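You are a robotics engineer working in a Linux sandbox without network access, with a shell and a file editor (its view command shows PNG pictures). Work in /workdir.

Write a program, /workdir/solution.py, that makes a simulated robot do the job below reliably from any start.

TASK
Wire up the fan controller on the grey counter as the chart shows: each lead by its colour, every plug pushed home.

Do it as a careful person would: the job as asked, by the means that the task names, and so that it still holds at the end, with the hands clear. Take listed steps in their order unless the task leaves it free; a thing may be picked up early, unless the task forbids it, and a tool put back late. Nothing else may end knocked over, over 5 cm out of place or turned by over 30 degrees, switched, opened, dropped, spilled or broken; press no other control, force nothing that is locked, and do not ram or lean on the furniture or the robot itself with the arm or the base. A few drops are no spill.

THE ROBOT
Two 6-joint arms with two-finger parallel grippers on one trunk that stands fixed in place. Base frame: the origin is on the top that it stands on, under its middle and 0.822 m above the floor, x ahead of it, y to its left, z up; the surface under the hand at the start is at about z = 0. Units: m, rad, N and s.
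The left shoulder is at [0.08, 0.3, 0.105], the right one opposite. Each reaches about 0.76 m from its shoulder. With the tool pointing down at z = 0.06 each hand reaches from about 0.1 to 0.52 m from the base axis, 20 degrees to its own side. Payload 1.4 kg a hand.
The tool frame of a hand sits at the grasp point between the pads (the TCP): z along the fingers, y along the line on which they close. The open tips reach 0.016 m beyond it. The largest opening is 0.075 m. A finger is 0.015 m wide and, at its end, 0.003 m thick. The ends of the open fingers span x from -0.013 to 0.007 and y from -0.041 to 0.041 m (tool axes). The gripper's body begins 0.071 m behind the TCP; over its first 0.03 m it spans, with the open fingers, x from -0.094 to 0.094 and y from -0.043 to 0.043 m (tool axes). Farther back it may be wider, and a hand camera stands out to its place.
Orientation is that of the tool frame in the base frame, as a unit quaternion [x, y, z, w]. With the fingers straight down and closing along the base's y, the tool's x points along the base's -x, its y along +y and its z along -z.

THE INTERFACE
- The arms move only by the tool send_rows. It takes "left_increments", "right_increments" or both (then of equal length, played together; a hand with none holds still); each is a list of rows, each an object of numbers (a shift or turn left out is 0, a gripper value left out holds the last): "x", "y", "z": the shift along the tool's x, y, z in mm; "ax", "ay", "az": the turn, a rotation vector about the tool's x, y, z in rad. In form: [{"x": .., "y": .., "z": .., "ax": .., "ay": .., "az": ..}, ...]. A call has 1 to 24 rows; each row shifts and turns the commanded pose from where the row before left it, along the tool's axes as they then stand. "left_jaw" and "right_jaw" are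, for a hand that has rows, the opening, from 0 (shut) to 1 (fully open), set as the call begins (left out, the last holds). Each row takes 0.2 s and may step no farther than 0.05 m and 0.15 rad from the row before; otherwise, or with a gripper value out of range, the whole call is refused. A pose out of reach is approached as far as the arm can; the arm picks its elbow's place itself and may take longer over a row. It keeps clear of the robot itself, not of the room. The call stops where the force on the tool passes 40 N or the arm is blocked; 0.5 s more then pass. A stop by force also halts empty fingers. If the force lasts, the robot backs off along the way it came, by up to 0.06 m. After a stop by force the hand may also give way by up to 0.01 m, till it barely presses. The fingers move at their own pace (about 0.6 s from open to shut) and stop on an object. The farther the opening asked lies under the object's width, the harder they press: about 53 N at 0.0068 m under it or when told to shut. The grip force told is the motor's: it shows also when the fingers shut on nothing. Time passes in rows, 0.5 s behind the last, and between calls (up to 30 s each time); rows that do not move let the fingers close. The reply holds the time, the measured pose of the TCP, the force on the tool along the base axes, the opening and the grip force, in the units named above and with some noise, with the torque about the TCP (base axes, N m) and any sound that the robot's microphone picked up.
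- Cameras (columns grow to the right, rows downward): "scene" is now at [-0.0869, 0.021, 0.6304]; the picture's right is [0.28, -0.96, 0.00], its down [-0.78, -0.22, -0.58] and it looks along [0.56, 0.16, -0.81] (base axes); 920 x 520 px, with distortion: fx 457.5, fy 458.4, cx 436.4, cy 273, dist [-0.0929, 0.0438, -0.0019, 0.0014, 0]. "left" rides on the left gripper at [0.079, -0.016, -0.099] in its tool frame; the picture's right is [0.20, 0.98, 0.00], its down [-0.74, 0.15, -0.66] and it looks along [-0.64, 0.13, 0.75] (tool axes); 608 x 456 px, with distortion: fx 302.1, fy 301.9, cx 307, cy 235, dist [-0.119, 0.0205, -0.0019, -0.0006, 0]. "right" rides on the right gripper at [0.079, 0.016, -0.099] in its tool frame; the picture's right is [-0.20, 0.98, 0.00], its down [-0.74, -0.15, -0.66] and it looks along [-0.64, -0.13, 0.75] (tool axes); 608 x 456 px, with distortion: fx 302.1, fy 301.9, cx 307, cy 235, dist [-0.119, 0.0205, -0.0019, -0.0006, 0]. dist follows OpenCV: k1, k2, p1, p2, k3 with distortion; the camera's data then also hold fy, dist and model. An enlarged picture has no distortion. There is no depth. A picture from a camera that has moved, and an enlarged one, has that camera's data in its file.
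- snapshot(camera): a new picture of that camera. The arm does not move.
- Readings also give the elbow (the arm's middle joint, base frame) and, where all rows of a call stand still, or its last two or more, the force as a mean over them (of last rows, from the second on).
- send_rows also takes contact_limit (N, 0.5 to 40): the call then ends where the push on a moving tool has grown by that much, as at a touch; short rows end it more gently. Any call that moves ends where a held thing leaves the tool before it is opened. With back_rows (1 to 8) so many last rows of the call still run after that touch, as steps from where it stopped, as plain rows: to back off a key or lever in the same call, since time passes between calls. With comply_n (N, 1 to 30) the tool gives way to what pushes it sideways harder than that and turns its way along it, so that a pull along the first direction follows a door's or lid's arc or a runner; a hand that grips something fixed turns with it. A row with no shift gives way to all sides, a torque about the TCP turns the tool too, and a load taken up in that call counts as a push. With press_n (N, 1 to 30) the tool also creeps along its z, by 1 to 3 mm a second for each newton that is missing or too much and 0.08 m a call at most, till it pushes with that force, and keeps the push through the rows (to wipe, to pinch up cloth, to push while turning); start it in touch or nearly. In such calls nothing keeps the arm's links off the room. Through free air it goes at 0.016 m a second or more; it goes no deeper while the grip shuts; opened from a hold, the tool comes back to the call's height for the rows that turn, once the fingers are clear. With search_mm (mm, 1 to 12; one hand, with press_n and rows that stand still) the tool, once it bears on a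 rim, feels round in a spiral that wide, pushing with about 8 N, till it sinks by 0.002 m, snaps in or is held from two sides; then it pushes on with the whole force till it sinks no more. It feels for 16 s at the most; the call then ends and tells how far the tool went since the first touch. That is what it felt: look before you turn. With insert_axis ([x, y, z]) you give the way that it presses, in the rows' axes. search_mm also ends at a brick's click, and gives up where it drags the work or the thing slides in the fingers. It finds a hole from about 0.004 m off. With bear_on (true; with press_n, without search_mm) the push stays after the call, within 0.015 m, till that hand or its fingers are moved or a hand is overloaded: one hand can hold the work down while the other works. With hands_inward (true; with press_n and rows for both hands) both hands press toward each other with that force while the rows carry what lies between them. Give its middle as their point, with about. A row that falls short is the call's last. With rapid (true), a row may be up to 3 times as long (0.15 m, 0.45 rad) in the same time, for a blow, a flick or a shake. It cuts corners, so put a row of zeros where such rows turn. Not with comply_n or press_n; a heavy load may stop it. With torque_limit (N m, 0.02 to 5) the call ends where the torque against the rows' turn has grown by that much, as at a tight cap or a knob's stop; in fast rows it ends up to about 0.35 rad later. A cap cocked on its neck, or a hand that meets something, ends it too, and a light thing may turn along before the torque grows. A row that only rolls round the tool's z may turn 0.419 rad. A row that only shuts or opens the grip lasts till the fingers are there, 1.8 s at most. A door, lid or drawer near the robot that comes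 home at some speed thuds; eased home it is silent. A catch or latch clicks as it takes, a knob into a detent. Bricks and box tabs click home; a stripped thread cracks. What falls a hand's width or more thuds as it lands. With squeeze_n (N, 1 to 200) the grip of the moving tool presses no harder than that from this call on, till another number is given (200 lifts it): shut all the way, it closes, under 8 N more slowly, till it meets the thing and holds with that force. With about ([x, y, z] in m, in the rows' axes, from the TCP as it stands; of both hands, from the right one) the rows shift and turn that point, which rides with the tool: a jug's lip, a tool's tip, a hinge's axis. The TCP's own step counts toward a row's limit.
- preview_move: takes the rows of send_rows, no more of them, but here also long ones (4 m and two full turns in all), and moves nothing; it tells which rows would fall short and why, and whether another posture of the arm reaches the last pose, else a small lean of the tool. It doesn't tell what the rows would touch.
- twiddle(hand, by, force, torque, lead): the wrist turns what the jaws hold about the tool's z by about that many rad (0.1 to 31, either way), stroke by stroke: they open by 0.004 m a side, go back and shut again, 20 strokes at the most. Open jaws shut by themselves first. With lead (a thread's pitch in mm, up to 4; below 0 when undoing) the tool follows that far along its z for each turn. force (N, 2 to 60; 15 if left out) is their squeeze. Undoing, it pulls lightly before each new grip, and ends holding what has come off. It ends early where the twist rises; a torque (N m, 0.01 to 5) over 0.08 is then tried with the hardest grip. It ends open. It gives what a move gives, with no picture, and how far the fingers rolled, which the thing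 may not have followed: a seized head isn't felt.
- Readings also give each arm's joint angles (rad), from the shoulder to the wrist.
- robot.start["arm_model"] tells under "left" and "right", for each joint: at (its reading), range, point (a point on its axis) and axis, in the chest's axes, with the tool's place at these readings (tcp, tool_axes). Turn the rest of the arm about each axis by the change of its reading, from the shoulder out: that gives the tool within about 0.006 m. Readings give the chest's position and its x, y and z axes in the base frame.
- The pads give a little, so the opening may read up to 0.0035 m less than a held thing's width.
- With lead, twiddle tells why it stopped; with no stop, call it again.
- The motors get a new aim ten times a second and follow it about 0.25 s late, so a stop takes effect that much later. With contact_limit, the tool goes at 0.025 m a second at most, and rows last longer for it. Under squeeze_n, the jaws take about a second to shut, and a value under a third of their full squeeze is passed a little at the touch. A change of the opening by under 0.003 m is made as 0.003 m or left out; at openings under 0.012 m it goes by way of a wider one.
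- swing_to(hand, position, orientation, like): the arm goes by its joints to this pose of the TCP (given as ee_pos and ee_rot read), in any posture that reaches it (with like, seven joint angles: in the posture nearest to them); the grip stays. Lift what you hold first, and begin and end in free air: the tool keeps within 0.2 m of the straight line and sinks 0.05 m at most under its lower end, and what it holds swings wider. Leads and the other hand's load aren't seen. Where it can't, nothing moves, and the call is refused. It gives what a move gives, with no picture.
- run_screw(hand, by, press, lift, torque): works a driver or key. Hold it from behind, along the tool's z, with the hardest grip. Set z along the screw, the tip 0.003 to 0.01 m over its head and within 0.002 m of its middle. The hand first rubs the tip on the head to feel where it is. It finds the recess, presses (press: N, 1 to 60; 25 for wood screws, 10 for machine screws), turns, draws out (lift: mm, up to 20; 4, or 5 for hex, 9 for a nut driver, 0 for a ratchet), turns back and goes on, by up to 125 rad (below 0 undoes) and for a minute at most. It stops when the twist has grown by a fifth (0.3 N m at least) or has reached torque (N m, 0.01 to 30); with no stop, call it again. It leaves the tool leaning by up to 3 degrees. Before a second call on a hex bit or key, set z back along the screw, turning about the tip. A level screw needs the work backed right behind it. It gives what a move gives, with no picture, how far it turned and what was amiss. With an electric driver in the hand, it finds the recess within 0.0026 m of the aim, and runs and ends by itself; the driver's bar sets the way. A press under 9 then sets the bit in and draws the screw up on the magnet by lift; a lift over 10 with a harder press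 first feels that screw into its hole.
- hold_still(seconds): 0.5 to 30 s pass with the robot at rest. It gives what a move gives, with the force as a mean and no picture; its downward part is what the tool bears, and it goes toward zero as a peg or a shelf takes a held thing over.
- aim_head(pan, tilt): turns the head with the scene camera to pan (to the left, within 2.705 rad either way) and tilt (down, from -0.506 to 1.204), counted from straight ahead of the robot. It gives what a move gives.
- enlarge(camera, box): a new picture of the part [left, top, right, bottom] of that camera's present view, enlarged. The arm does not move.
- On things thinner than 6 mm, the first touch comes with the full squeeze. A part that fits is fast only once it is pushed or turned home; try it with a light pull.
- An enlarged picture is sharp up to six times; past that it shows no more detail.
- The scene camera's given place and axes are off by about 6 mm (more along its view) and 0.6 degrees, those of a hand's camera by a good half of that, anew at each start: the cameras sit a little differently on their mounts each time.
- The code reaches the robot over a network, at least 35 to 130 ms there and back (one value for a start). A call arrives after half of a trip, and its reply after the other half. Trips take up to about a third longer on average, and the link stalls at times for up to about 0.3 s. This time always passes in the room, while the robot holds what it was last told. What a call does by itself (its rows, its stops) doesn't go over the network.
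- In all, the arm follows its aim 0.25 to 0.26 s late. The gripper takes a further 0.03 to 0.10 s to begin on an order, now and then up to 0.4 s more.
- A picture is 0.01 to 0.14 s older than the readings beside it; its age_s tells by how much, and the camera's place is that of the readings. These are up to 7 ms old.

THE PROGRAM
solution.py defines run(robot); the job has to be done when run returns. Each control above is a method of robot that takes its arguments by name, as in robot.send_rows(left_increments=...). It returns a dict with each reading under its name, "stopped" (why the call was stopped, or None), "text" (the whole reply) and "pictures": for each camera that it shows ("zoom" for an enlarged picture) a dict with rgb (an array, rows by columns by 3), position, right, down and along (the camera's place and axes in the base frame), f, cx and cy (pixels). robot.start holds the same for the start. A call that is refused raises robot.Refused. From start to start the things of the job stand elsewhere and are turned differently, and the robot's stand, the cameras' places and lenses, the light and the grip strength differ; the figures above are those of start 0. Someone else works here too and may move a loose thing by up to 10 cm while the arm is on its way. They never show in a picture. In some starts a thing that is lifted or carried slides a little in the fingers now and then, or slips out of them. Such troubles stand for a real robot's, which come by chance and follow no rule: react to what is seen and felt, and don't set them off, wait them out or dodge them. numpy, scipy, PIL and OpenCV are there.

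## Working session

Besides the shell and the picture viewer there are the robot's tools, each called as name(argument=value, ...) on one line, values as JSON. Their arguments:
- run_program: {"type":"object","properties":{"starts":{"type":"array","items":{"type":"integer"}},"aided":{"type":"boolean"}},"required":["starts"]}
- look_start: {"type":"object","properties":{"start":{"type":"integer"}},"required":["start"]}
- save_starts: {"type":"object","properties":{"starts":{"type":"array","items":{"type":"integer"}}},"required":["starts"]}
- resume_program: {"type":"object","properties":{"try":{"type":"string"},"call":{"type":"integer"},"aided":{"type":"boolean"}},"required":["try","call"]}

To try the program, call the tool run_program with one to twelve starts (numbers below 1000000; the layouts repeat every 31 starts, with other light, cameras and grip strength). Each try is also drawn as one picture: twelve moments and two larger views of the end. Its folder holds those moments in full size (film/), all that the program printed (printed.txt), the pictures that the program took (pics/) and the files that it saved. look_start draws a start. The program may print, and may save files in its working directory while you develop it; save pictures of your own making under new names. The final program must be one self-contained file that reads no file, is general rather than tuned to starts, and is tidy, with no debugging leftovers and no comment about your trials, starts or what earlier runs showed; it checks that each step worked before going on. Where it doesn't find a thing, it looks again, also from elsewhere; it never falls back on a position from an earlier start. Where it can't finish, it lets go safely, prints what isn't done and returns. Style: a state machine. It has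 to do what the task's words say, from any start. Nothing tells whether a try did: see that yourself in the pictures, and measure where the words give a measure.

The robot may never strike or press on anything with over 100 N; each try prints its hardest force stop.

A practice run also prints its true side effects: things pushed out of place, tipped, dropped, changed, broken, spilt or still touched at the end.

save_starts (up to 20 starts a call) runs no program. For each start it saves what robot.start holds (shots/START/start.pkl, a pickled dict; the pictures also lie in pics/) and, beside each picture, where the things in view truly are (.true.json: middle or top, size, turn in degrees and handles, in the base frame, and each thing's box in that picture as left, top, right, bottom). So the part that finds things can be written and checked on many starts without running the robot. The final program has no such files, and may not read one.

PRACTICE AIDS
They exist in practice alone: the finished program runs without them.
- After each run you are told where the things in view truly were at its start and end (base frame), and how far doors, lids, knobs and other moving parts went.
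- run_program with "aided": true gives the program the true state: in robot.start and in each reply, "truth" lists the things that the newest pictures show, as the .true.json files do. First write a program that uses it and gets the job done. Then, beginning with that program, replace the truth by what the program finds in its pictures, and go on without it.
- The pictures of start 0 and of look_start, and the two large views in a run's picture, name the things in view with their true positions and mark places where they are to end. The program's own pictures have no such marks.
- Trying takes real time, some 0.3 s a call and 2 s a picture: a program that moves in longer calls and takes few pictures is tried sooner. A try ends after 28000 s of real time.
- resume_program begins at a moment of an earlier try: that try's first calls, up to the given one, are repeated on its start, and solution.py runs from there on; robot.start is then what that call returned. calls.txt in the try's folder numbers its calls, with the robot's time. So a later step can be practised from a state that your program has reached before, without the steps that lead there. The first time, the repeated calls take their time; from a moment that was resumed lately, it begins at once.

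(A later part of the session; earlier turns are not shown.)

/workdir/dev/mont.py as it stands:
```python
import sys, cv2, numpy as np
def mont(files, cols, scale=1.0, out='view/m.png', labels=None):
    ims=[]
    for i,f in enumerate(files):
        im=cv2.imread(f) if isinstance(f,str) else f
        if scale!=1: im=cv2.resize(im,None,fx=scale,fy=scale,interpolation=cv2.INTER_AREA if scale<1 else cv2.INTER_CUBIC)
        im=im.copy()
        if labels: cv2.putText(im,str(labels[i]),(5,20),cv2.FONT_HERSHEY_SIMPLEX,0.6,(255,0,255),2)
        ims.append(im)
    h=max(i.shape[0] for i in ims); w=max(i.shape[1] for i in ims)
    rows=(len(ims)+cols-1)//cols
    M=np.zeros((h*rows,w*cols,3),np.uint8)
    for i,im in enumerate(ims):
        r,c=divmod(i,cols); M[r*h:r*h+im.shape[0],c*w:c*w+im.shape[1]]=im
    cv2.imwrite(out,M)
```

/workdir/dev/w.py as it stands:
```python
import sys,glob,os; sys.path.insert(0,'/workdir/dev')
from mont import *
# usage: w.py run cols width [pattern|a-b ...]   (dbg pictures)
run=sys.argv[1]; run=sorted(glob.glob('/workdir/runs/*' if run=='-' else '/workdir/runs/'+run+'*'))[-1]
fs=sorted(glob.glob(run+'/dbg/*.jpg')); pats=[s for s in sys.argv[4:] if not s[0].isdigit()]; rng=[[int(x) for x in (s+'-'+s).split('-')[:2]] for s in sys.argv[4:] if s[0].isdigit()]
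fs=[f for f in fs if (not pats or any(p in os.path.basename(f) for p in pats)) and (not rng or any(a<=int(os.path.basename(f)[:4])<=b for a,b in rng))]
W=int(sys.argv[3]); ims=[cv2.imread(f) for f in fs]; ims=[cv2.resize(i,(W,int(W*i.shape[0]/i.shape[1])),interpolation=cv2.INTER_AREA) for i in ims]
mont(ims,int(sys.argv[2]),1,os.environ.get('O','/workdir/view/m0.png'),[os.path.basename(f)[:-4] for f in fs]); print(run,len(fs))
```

run_program(starts=[0])

```text
start 0: the program ran to its end; ended at 185 s after 172 calls; force stops 0; side effects: none; picture: runs/027_start0/film.png
truly, at the start (base frame, m): yellow lead middle [0.345, 0.491, 0.002]; yellow plug middle [0.366, 0.359, 0.006], turned -162.0 degrees; yellow plug middle [0.408, 0.373, 0.006], turned 18.0 degrees; green lead middle [0.235, -0.189, 0.002]; green plug middle [0.204, -0.059, 0.006], turned -176.0 degrees; green plug middle [0.248, -0.056, 0.006], turned 4.0 degrees; white lead middle [0.417, -0.247, 0.002]; white plug middle [0.403, -0.115, 0.006], turned 176.0 degrees; white plug middle [0.447, -0.118, 0.006], turned -4.0 degrees; blue lead middle [0.207, 0.465, 0.002]; blue plug middle [0.186, 0.335, 0.006], turned -180.0 degrees; blue plug middle [0.23, 0.336, 0.006], turned -180.0 degrees; red lead middle [0.262, 0.169, 0.002]; red plug middle [0.234, 0.041, 0.006], turned 178.0 degrees; red plug middle [0.278, 0.039, 0.006], turned 143.0 degrees; orange lead middle [0.355, -0.226, 0.002]
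truly, at the end (base frame, m): yellow lead middle [0.345, 0.491, 0.002]; yellow plug middle [0.366, 0.359, 0.006], turned -162.0 degrees; yellow plug middle [0.408, 0.373, 0.006], turned 18.0 degrees; green lead middle [0.235, -0.189, 0.002]; green plug middle [0.204, -0.059, 0.006], turned -176.0 degrees; green plug middle [0.248, -0.056, 0.006], turned 4.0 degrees; white lead middle [0.417, -0.247, 0.002]; white plug middle [0.403, -0.115, 0.006], turned 176.0 degrees; white plug middle [0.447, -0.118, 0.006], turned -4.0 degrees; blue lead middle [0.486, 0.021, 0.042]; blue plug middle [0.539, 0.066, 0.046], turned 66.0 degrees; blue plug middle [0.338, 0.08, 0.055], turned 123.0 degrees; red lead middle [0.262, 0.169, 0.002]; red plug middle [0.234, 0.041, 0.006], turned 178.0 degrees; red plug middle [0.278, 0.039, 0.006], turned 143.0 degrees; orange lead middle [0.355, -0.226, 0.002]
blue lead, blower FAN: the plug is not properly in the fingers
blue lead, blower FAN: it found no way there; nothing moved
blue lead, blower FAN: it found no way there; nothing moved
blue lead, blower FAN: it found no way there; nothing moved
white lead, controller ALARM: it found no way there; nothing moved
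white lead, controller ALARM: it found no way there; nothing moved
dev stop
calls 167 time 185.2
```

```bash
cd /workdir; grep -v "^.\{15\}     \." $(ls -d runs/* | tail -1)/log.txt | cut -c1-170 | head -150
```

```text
   0    0    0 == prepare None None 
   4    4    2   camera [  86.8  -17.3 -102.3] 0.76
  10   11    5   camera [ 75.3  13.3 -97.2] 0.75
  18   15    9   panel [340.5 140. ] 0.4 0.8
  18   15    9 == survey None None 
  22   15   12   plugs blue [(0.94, [230.0, 345.0, 6.0], -87, -4), (0.94, [186.0, 344.0, 6.0], -88, -1), (0.62, [188.0, 552.0, 4.0], 78, -7)]
  22   15   12 == pick blue controller FAN left tilt 33 flip 0 
  25   20   14   plugs blue [(0.99, [234.0, 337.0, 9.0], -86, 0), (0.97, [192.0, 334.0, 6.0], -85, 2)]
  28   22   15   plugs blue [(1.0, [234.0, 337.0, 12.0], -86, 0), (1.0, [190.0, 335.0, 9.0], -86, 0)]
  32   26   16   plugs blue [(1.0, [234.0, 338.0, 14.0], -87, 0), (1.0, [192.0, 336.0, 14.0], -85, 3), (0.66, [231.0, 358.0, 14.0], 102, 0)]
  35   29   18   held 1.09 [18.2 -3.   0.1] [ 56.1   0.3 -11.2]
  35   29   18 == carry blue controller FAN left
  39   37   26   held 0.98 [18.1 -1.4 -0.2] [ 55.    0.3 -18.6]
  39   37   26   ring 0.92 at [333.3  74.9  43.4] -guess [-10.2 -10.3  -2. ] -tip [ -5.7 -11.6 -22. ] n [1.1 3.8] plug [ 24.2 -17.8]
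  40   37   27 == aim blue controller FAN left
  42   40   31   held 1.03 [18.2 -2.5 -0. ] [ 57.   -0.2 -18.3]
  42   40   31   ring 0.92 at [332.5  73.7  42.6] -guess [-0.7 -1.2 -0.8] -tip [-3.5 -5.  -7.5] n [1.3 4. ] plug [ 26.3 -16.3]
  44   42   33   held 1.02 [18.2 -2.5 -0.1] [ 57.4  -0.2 -18.5]
  44   42   33   ring 0.86 at [332.4  73.6  43.5] -guess [-0.2 -0.1  0.9] -tip [-0.2 -1.1 -5.3] n [1.5 3.9] plug [ 26.4 -14.6]
  45   44   35 == stand blue controller FAN left
  47   46   37   held 1.03 [18.2 -2.6  0. ] [ 58.1   0.1 -19.5]
  47   46   37   ring 0.82 at [332.4  74.7  42.6] -guess [ 0.   1.1 -0.9] -tip [ 0.7 -0.5  0.3] n [1.4 3.7] plug [ 26.4 -15.2]
  50   50   40   held 1.04 [18.  -2.3 -0.2] [ 46.8  -0.3 -28.6]
  50   50   40   ring 0.83 at [332.3  74.8  42.9] -guess [-0.   0.1  0.3] -tip [ 0.9 -0.7 -0. ] n [1.4 3.6] plug [18.2 -9. ]
  52   52   42   held 1.04 [17.5 -2.1 -0.4] [ 37.7   0.3 -28.7]
  52   52   42   ring 0.82 at [331.5  74.6  42.8] -guess [-0.8 -0.2 -0.1] -tip [ 0.9 -0.8 -0.1] n [1.4 3.6] plug [10.2 -4.2]
  54   53   44   held 0.98 [18.1 -5.5 -0.1] [ 30.4   0.1 -28.2]
  54   53   45   ring 0.83 at [331.7  74.8  42.7] -guess [ 0.2  0.2 -0.1] -tip [-0.8  0.4  1.3] n [1.3 3.7] plug [4.1 0.3]
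  56   55   47   held 0.93 [17.4 -4.7 -0.4] [ 25.8   0.4 -28.4]
  56   55   47   ring 0.80 at [331.9  74.8  42.4] -guess [ 0.2 -0.1 -0.2] -tip [ 0.  -0.1  0.9] n [1.2 3.7] plug [0.  2.7]
  58   59   50 == push blue controller FAN left
  60   60   52   held 0.85 [16.3 -3.4 -0.2] [ 25.7  -0.8 -29.6]
  60   60   52   ring 0.80 at [332.3  74.9  42.4] -guess [ 0.5  0.1 -0.1] -tip [ 1.2 -0.4  0.4] n [1.4 3.8] plug [0.2 3.9]
  60   60   52 == back_off blue controller FAN left
  62   62   55   held 0.89 [17.1 -4.4 -0.5] [ 25.7   0.8 -29. ]
  62   62   55   ring 0.82 at [332.8  74.4  43.5] -guess [ 0.4 -0.5  1.2] -tip [ 0.7 -0.8 -0.9] n [1.2 3.8] plug [-0.9  2.6]
  62   62   55 == aim blue controller FAN left
  64   64   58   held 0.93 [17.5 -5.4 -0.3] [ 26.7   0.6 -28.9]
  64   64   58   ring 0.93 at [333.4  75.2  43.4] -guess [ 0.6  0.8 -0.1] -tip [-1.5 -0.9 -8.8] n [1.5 3.7] plug [1.7 3.1]
  66   66   60   held 0.91 [16.3 -4.9 -0.5] [ 32.    0.3 -28.8]
  66   66   60   ring 0.81 at [333.8  75.   43.3] -guess [ 0.4 -0.3 -0.1] -tip [ 5.4 -3.6 -3.2] n [1.1 3.9] plug [6.8 0.4]
  68   67   63   held 0.87 [16.4 -3.5 -0.2] [ 26.1  -0.6 -31.2]
  68   67   63   ring 0.89 at [332.8  74.3  43.9] -guess [-1.  -0.6  0.7] -tip [-0.4  0.8 -5.7] n [1.1 3.6] plug [-2.5  8.3]
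  70   69   65   held 0.92 [17.6 -5.5 -0.3] [ 26.7   0.6 -29.2]
  70   69   65   ring 0.92 at [332.6  74.1  42.9] -guess [-0.2 -0.2 -1. ] -tip [-4.9  2.9 -9. ] n [1.1 3.6] plug [-0.2  3.5]
  72   71   67   held 0.90 [17.4 -5.1 -0.4] [ 26.2   0.6 -29. ]
  72   71   67   ring 0.86 at [332.8  75.3  43.4] -guess [0.2 1.2 0.5] -tip [-0.9 -0.6 -6.5] n [1.6 3.7] plug [0.4 3.2]
  74   72   70   held 0.89 [17.1 -4.6 -0.5] [ 26.3   1.  -28.9]
  74   72   70   ring 0.84 at [333.2  75.6  43.4] -guess [ 0.4  0.3 -0. ] -tip [ 0.5 -1.1 -3.6] n [1.5 3.9] plug [1.4 3.1]
  75   74   72 == push blue controller FAN left
  77   76   74   held 0.87 [16.7 -4.9 -0.5] [ 27.5   0.6 -28.9]
  77   76   74   ring 0.76 at [332.5  75.   42.5] -guess [-0.8 -0.6 -0.8] -tip [ 1.  -0.6  1.1] n [1.5 3.6] plug [2.8 2.7]
  84   84   85   held 0.83 [17.3 -5.3 -0.5] [ 25.5   0.9 -28.1]
  84   84   85   ring 0.71 at [328.1  77.8  38.1] -guess [-4.4  2.8 -4.4] -tip [0.4 0.1 8.7] n [2.4 2.9] plug [0.3 3. ]
  84   84   85 == release blue controller FAN left
  88   93   91 == survey blue controller FAN left
  94   96   95   plugs blue [(0.95, [349.0, 91.0, 46.0], -174, 0), (0.78, [245.0, 316.0, 7.0], 159, 1), (0.61, [470.0, 253.0, 6.0], 94, 1)]
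  94   96   95 == pick blue blower FAN left tilt 4 flip 0 
  97  100   97   plugs blue [(1.0, [214.0, 309.0, 12.0], 164, -11)]
 100  102   98   plugs blue [(0.98, [213.0, 311.0, 10.0], 165, 5)]
 104  106  100   plugs blue [(0.94, [214.0, 312.0, 6.0], 164, 3)]
 107  110  103   held 1.02 [18.1 -1.8  0.1] [89.4 -0.5 27.8]
 107  110  103 == carry blue blower FAN left
 111  119  113   held 0.84 [18.8 -1.   0. ] [90.  -0.5 29. ]
 111  119  113   ring 0.92 at [518.7  67.4  42.8] -guess [ 0.1 -2.4 -0.8] -tip [  2.6  -4.8 -22.8] n [0.3 3.5] plug [ 39.  -17.6]
 112  119  114 == aim blue blower FAN left
 114  122  117   held 0.79 [18.6 -1.2  0. ] [90.  -0.4 28.3]
 114  122  117   ring 0.92 at [519.4  68.   42.6] -guess [ 0.6  0.5 -0.2] -tip [ 0.3 -0.8 -7. ] n [0.3 3.7] plug [ 38.7 -16.1]
 116  124  118   held 0.75 [17.5 -1.1  0.1] [85.3 -0.1 28.1]
 116  124  118   ring 0.90 at [519.1  68.7  42.6] -guess [-0.2  0.7  0. ] -tip [-2.4  0.9 -2.5] n [0.4 3.7] plug [ 35.8 -13.7]
 118  126  120   held 0.74 [17.3  0.5 -0.2] [80.4  0.6 28.1]
 118  126  120   ring 0.92 at [519.5  68.1  42.6] -guess [ 0.4 -0.6  0.1] -tip [-3.6  1.3 -7.5] n [0.1 3.7] plug [ 35.3 -13.1]
 120  127  122   held 0.78 [17.9 -0.3 -0.1] [85.1  0.1 28.2]
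 120  127  122   ring 0.92 at [519.1  68.5  42.7] -guess [-0.4  0.4  0.1] -tip [ 0.2 -0.8 -7.5] n [0.3 3.8] plug [ 42.5 -14.4]
 122  129  124   held 0.72 [18.3 -1.5  0.1] [89.5 -0.6 28.2]
 122  129  124   ring 0.81 at [519.3  68.4  43.9] -guess [ 0.2 -0.1  1.2] -tip [ 6.  -2.7 -1.4] n [0.2 3.6] plug [ 43.7 -13.9]
 124  131  126   held 0.68 [18.1  0.7 -0.2] [84.   0.1 28.5]
 124  131  126   ring 0.93 at [518.9  66.7  44.4] -guess [-0.4 -1.6  0.5] -tip [-0.7  0.7 -5.7] n [0.1 3.5] plug [ 36.5 -11.1]
 125  134  127 == stand blue blower FAN left
 127  135  129   held 0.70 [17.4  0.6 -0.2] [81.2  0.8 28.2]
 127  135  129   ring 0.79 at [517.9  66.7  43.3] -guess [-1.  -0.  -1.1] -tip [-1.3  0.3  1. ] n [0.5 3.5] plug [ 34.3 -10.9]
 130  139  131   held 0.65 [19.  -1.7  0.2] [ 97.   -2.2 -29. ]
 130  139  131   ring 0.81 at [518.1  67.6  43.8] -guess [0.2 0.9 0.5] -tip [11.1 -4.1 -2.2] n [0.2 3.6] plug [ 45.6 -13. ]
 132  142  133 == push blue blower FAN left
 134  144  134   held 0.69 [18.6 -1.4  0.2] [ 96.8  -1.9 -28.9]
 134  144  134   ring 0.82 at [518.4  68.1  42.4] -guess [ 0.3  0.5 -1.4] -tip [11.1 -4.3 -2.2] n [0.4 3.5] plug [ 45.4 -13.3]
 134  144  134 == back_off blue blower FAN left
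 136  145  135   held 0.65 [19.2 -2.   0.1] [99.8 -2.  29.3]
 136  145  135   ring 0.82 at [519.5  68.8  43.7] -guess [1.  0.8 1.3] -tip [12.8 -4.9 -3.4] n [0.2 3.5] plug [ 46.9 -13.9]
 136  145  135 == aim blue blower FAN left
 138  148  137   held 0.64 [17.3 -2.8 -0.2] [115.5  -1.9  25.8]
 138  148  137   ring 0.92 at [519.1  67.6  43.2] -guess [-0.4 -1.3 -0.5] -tip [  2.9  -3.  -16. ] n [0.3 3.6] plug [ 51.5 -18.7]
 140  150  139   held 0.94 [15.1 -0.5  0. ] [89.3  0.5 27.9]
 140  150  139   ring 0.72 at [515.1  67.9  44. ] -guess [-4.   0.3  0.9] -tip [-11.4   1.8   0.3] n [0.3 3.2] plug [ 27.4 -10.9]
 142  152  142   held 0.76 [15.8 -0.5 -0. ] [92.   0.  27.9]
 142  152  142   ring 0.93 at [519.2  67.9  42.3] -guess [ 4.1  0.  -1.7] -tip [  0.5   0.1 -12.8] n [0.3 3.6] plug [ 44.9 -18.8]
 144  155  143   held 0.85 [16.8  0.  -0. ] [94.  -0.6 28.4]
 144  155  143   ring 0.76 at [519.3  68.8  42.9] -guess [0.1 0.9 0.6] -tip [ 5.2 -1.2 -0.2] n [0.4 3.6] plug [ 46.3 -17.9]
 146  157  145   held 0.66 [15.3 -1.1  0.1] [91.6 -0.1 28. ]
 146  157  145   ring 0.85 at [519.   68.8  44. ] -guess [-0.3 -0.   1.1] -tip [-1.8  0.9 -2.9] n [0.4 3.7] plug [ 43.5 -16.8]
 148  158  147   held 0.82 [15.7 -0.7  0. ] [92.   0.  27.8]
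 148  158  147   ring 0.93 at [519.1  68.6  42.6] -guess [ 0.1 -0.2 -1.4] -tip [ -3.    0.6 -13.3] n [0.4 3.6] plug [ 44.  -16.9]
 149  163  149 == stand blue blower FAN left
 151  164  150   held 0.83 [15.9 -0.3 -0. ] [92.2 -0.1 28. ]
 151  164  150   ring 0.77 at [518.3  68.9  42.1] -guess [-0.8  0.3 -0.5] -tip [ 3.1 -1.8  1.1] n [0.5 3.6] plug [ 44.8 -17.2]
 151  164  150 == back_off blue blower FAN left
 153  166  152   held 0.48 [13.   1.8  0.3] [114.7  -2.3  11.2]
 153  166  152 !! Setback the plug is not properly in the fingers
 153  166  152 == recover blue blower FAN left
 155  170  153 == survey blue blower FAN left
 156  171  154 !! Refused it found no way there; nothing moved
 156  171  154 == recover blue blower FAN left
 158  174  155 == survey blue blower FAN left
 159  175  155 !! Refused it found no way there; nothing moved
 159  175  155 == recover blue blower FAN left
 161  178  156 == survey blue blower FAN left
 161  178  156 !! Refused it found no way there; nothing moved
 161  178  156 == recover blue blower FAN left
 163  180  156 == survey blue blower FAN left
 163  180  156 !! Refused it found no way there; nothing moved
 163  180  156 == recover white controller ALARM left
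 165  183  157 == survey white controller ALARM left
 165  183  157 !! Refused it found no way there; nothing moved
 165  183  157 == recover white controller ALARM left
```

```bash
cd /workdir; python dev/w.py - 4 400 54-62 84-89 107-116 130-130 153-153; O=view/m1.png python dev/w.py - 2 800 after
```

```text
/workdir/runs/027_start0 13
/workdir/runs/027_start0 3
```

View /workdir/view/m0.png

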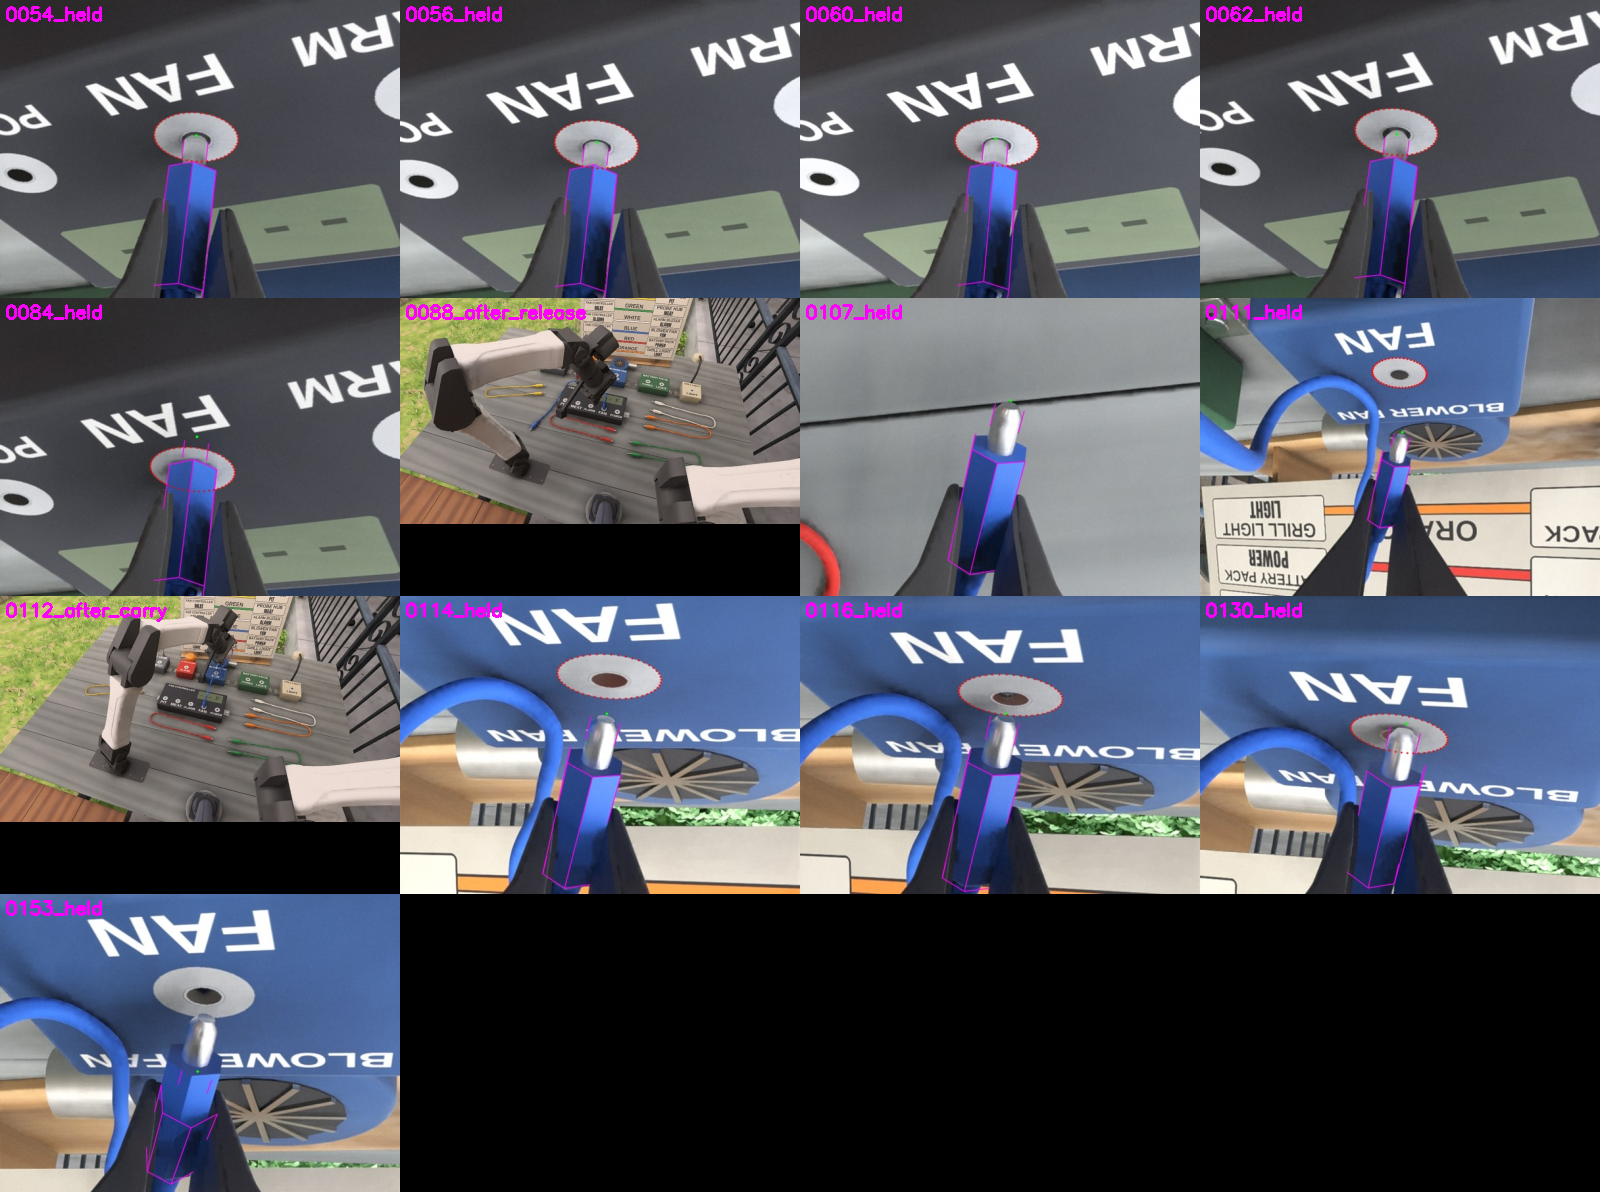

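View /workdir/view/m1.png

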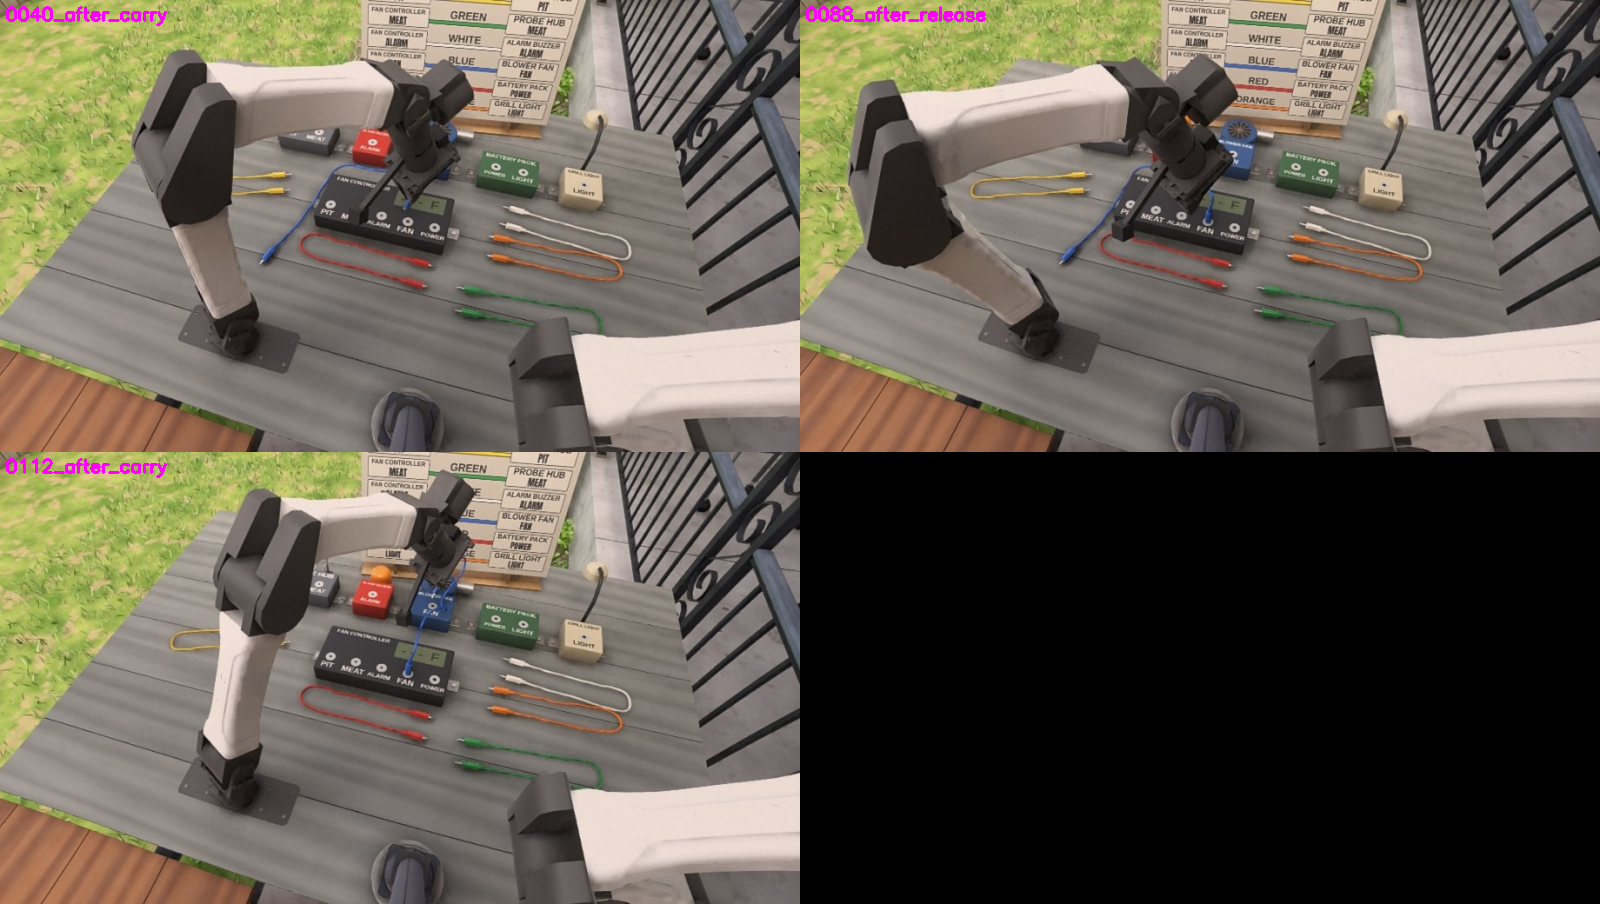

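```bash
cd /workdir && wc -l dev/parts/* && cat dev/parts/00_head.py dev/parts/10_kin.py
```

```text
   96 dev/parts/00_head.py
   87 dev/parts/10_kin.py
  337 dev/parts/20_vision.py
  152 dev/parts/30_arm.py
  137 dev/parts/40_world.py
  370 dev/parts/50_job.py
 1179 total
"""Wires the fan controller: each plug is picked up, stood upright in the fingers and pushed into its socket."""
import re
from dataclasses import dataclass
from itertools import islice, product

import cv2
import numpy as np
from numpy.linalg import norm
from scipy.spatial.transform import Rotation

# The chart, in an order that works outward from the middle, so that a hand never works between two arches of cable.
WIRING = [("blue", "controller FAN", "blower FAN"), ("white", "controller ALARM", "buzzer ALARM"),
          ("green", "controller MEAT", "hub MEAT"), ("yellow", "controller PIT", "hub PIT"),
          ("red", "controller POWER", "battery POWER"), ("orange", "battery LIGHT", "grill LIGHT")]

# The leads: hue range in degrees, and the measures of their plugs.
HUES = {"red": (-14, 12), "orange": (17, 35), "yellow": (39, 76), "green": (115, 160), "blue": (205, 240)}
PIN_LENGTH = {"yellow": 0.014, "green": 0.014, "white": 0.014, "blue": 0.010, "red": 0.010, "orange": 0.010}
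PIN_RADIUS = {"yellow": 0.00175, "green": 0.00175, "white": 0.00175, "blue": 0.00275, "red": 0.00275, "orange": 0.00275}
BODY, RADIUS, CORNER_RADIUS = 0.028, 0.0056, 0.006
TETHER = 0.31  # how far from its seated end a lead's free plug may be taken

# The screwed-down devices, measured from the controller's middle socket: sockets (x, y), blocks (x0, x1, y0, y1, top).
RING_RADIUS, TOP = 0.0095, 0.040
SOCKETS = {
    "controller PIT": (0, 0.1), "controller MEAT": (0, 0.05), "controller ALARM": (0, 0),
    "controller FAN": (0, -0.05), "controller POWER": (0, -0.1),
    "hub PIT": (0.1825, 0.249), "hub MEAT": (0.1825, 0.193), "buzzer ALARM": (0.1825, 0.0705),
    "blower FAN": (0.1825, -0.0595), "battery POWER": (0.1825, -0.1915), "battery LIGHT": (0.1825, -0.2475),
    "grill LIGHT": (0.1825, -0.369)}
CASES = np.array([(-0.034, 0.075, -0.124, 0.124, TOP), (0.149, 0.222, 0.162, 0.279, TOP),
                  (0.149, 0.222, 0.033, 0.107, TOP), (0.149, 0.222, -0.099, -0.018, TOP),
                  (0.149, 0.222, -0.278, -0.160, TOP), (0.149, 0.222, -0.405, -0.331, TOP)])
TABS = np.array([(0.008, 0.032, -0.146, 0.146, 0.005), (0.173, 0.198, -0.427, 0.301, 0.005)])
BACKDROP = np.array([(0.228, 0.300, 0.170, 0.270, 0.14), (0.222, 0.262, 0.048, 0.092, 0.07),
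                     (0.222, 0.295, -0.138, -0.020, 0.045), (0.225, 0.300, -0.400, -0.335, 0.18),
                     (0.285, 0.400, -0.300, 0.220, 0.50)])

# The robot: links, joint ranges, and what stands on the counter (base frame).
SIDE = {"left": 1, "right": -1}
UPPER_ARM, FOREARM, FOREARM_BEND, WRIST, HAND = 0.264, 0.2522, 0.2403, 0.074, np.array([0.044, 0.0, 0.166])
JOINT_LOW = np.array([-2.58, -1.535, 0.55, -1.535, -1.535, -2.059])
JOINT_HIGH = np.array([2.58, 2.059, 3.054, 1.535, 1.535, 2.059])
JOINT_STIFFNESS = np.array([300.0, 380.0, 400.0, 13.0, 11.0, 9.0])
PARK = np.array([0.3, -1.0, 1.9, -0.2, 0.0, 0.0])
ROBOT_FEET = np.array([(0.01, 0.11, 0.25, 0.35, 0.15), (0.01, 0.11, -0.35, -0.25, 0.15),
                       (0.02, 0.10, 0.20, 0.40, 0.02), (0.02, 0.10, -0.40, -0.20, 0.02),
                       (-0.10, 0.07, -0.07, 0.07, 0.70)])

# The hand (tool frame): edges of an open finger, balls (x, y, z, radius) that fill a finger and the rest.
FINGER_EDGES = np.array([
    [[0.0045, 0.0373, 0.0158], [-0.0036, 0.0373, 0.0159]], [[-0.0033, 0.0373, 0.0164], [-0.0134, 0.0375, 0.0061]],
    [[0.0072, 0.0368, 0.0152], [0.0070, 0.0387, -0.0199]], [[0.0072, 0.0402, 0.0144], [0.0069, 0.0442, -0.0069]]])
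FINGER_BALLS = np.array([(0.001, 0.002, 0.011, 0.004), (-0.012, 0.002, 0.001, 0.004), (-0.030, 0.004, -0.014, 0.004),
                         (-0.058, 0.007, -0.041, 0.005), (-0.086, 0.008, -0.069, 0.006), (0.001, 0.004, -0.020, 0.006),
                         (-0.003, 0.012, -0.050, 0.012)])
HAND_BALLS = np.array([(x, y, -0.092, 0.02) for x in (-0.074, -0.044, -0.012) for y in (-0.023, 0.023)]
                      + [(-0.044, 0, -0.13, 0.04), (-0.044, 0, -0.18, 0.04), (0.04, 0, -0.11, 0.02),
                         (0.088, -0.012, -0.11, 0.02), (0.088, 0.012, -0.11, 0.02)])
PINCH = np.array([0.001, 0.0, 0.011])  # where the pads hold a plug
REACH = 0.021  # how far the plug's body is to stand out from there
FULL_OPENING, PICK_OPENING = 0.075, 0.024
LIGHT_GRIP, FIRM_GRIP = 1.5, 200
PICK_TILTS = np.radians([33, 24, 14, 4])  # the more the hand is tilted, the less the plug has to be turned later
INSERT_TILT, STEEPEST_TILT, UPRIGHT_ENOUGH = np.radians([23, 42, 32])

UP = np.array([0.0, 0.0, 1.0])


class Setback(Exception):
    """A step did not work; the job goes on from a fresh look."""


def unit(vectors):
    return vectors / np.maximum(norm(vectors, axis=-1, keepdims=True), 1e-12)


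def ramp(values, zero, one):
    return np.clip((values - zero) / (one - zero), 0, 1)


def wrap(angle):
    return (angle + np.pi) % (2 * np.pi) - np.pi


def lattice(*values):
    """Every combination of these values, one to a row."""
    return np.stack(np.meshgrid(*values), axis=-1).reshape(-1, len(values))


def bearing(vector):
    return np.arctan2(vector[1], vector[0])


def direction(heading, rise=0.0):
    return np.stack([np.cos(heading) * np.cos(rise), np.sin(heading) * np.cos(rise), np.sin(rise) + 0 * heading], axis=-1)


# --------------------------------------------------------------------------- kinematics

def about(axis, angle):
    """Rotation about the x (0), y (1) or z (2) axis."""
    i, j = (axis + 1) % 3, (axis + 2) % 3
    matrix = np.eye(3)
    matrix[i, i] = matrix[j, j] = np.cos(angle)
    matrix[j, i], matrix[i, j] = np.sin(angle), -np.sin(angle)
    return matrix


def turn_between(start, end):
    """The shortest rotation that takes one direction to another."""
    axis = np.cross(start, end)
    return Rotation.from_rotvec(unit(axis) * np.arctan2(norm(axis), start @ end)).as_matrix()


def tool_axes(heading, tilt):
    """Fingers down with the camera's side toward heading; a positive tilt raises the camera."""
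    return about(2, heading) @ about(1, -tilt) @ about(0, np.pi)


def shoulder(hand):
    return np.array([0.06, 0.3 * SIDE[hand], 0.105])


def forward(hand, joints):
    swing, lift, elbow, pitch, yaw, roll = joints
    reach = sum(length * np.array([np.sin(angle), 0, np.cos(angle)]) for length, angle in (
        (UPPER_ARM, lift), (FOREARM, lift + elbow - FOREARM_BEND), (WRIST, lift + elbow + pitch)))
    axes = about(2, swing) @ about(1, lift + elbow + pitch) @ about(0, yaw) @ about(2, roll)
    return shoulder(hand) + about(2, swing) @ (reach + [0.02, 0, 0]) + axes @ HAND, axes


def inverse(hand, place, axes, spare=0.0):
    """Joint angles for a tool pose, or None unless every joint has that much to spare."""
    wrist = place - axes @ HAND - shoulder(hand)
    swing = bearing(wrist)
    local = about(2, -swing) @ axes
    pitch = np.arctan2(local[0, 2], local[2, 2]) % (2 * np.pi)
    out, up = norm(wrist[:2]) - 0.02 - WRIST * np.sin(pitch), wrist[2] - WRIST * np.cos(pitch)
    cosine = (out ** 2 + up ** 2 - UPPER_ARM ** 2 - FOREARM ** 2) / (2 * UPPER_ARM * FOREARM)
    if abs(cosine) > 1 or norm(wrist[:2]) < 0.07:
        return None
    bend = np.arccos(cosine)
    lift = np.arctan2(out, up) - np.arctan2(FOREARM * np.sin(bend), UPPER_ARM + FOREARM * cosine)
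    joints = np.array([swing, lift, bend + FOREARM_BEND, pitch - lift - bend - FOREARM_BEND,
                       np.arcsin(np.clip(-local[1, 2], -1, 1)), np.arctan2(local[1, 0], local[1, 1])])
    return joints if np.all((joints > JOINT_LOW + spare) & (joints < JOINT_HIGH - spare)) else None


def jacobian(hand, joints, point):
    """How a point of the tool moves with each joint."""
    places = np.array([place + axes @ point for place, axes in (
        forward(hand, joints + 1e-5 * step) for step in np.eye(7, 6))])
    return (places[:6] - places[6]).T / 1e-5


def raised(joints, angle):
    """The same arm, leaned back from its shoulder."""
    return joints - [0, angle, 0, 0, 0, 0]


def at_height(hand, joints, height):
    """The same arm with its tool at this height, by the shoulder and the elbow alone."""
    joints = joints.copy()
    goal = np.array([*forward(hand, joints)[0][:2], height])
    for _ in range(5):
        slopes = jacobian(hand, joints, np.zeros(3))[:, 1:3]
        joints[1:3] += np.clip(np.linalg.lstsq(slopes, goal - forward(hand, joints)[0], rcond=None)[0], -0.3, 0.3)
    return np.clip(joints, JOINT_LOW + 0.02, JOINT_HIGH - 0.02)


def hand_balls(place, axes, opening):
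    """Centres and radii of balls that fill the hand."""
    finger = FINGER_BALLS + [0, opening / 2, 0, 0]
    balls = np.vstack([finger, finger * [1, -1, 1, 1], HAND_BALLS])
    return place + balls[:, :3] @ axes.T, balls[:, 3]


def block_distance(points, blocks):
    """Distance of each point from the nearest block."""
    low = np.column_stack([blocks[:, 0], blocks[:, 2], -np.ones(len(blocks))])
    outside = np.maximum(low - points[..., None, :], points[..., None, :] - blocks[:, [1, 3, 4]])
    return (norm(np.maximum(outside, 0), axis=-1) + np.minimum(outside.max(axis=-1), 0)).min(axis=-1)
```

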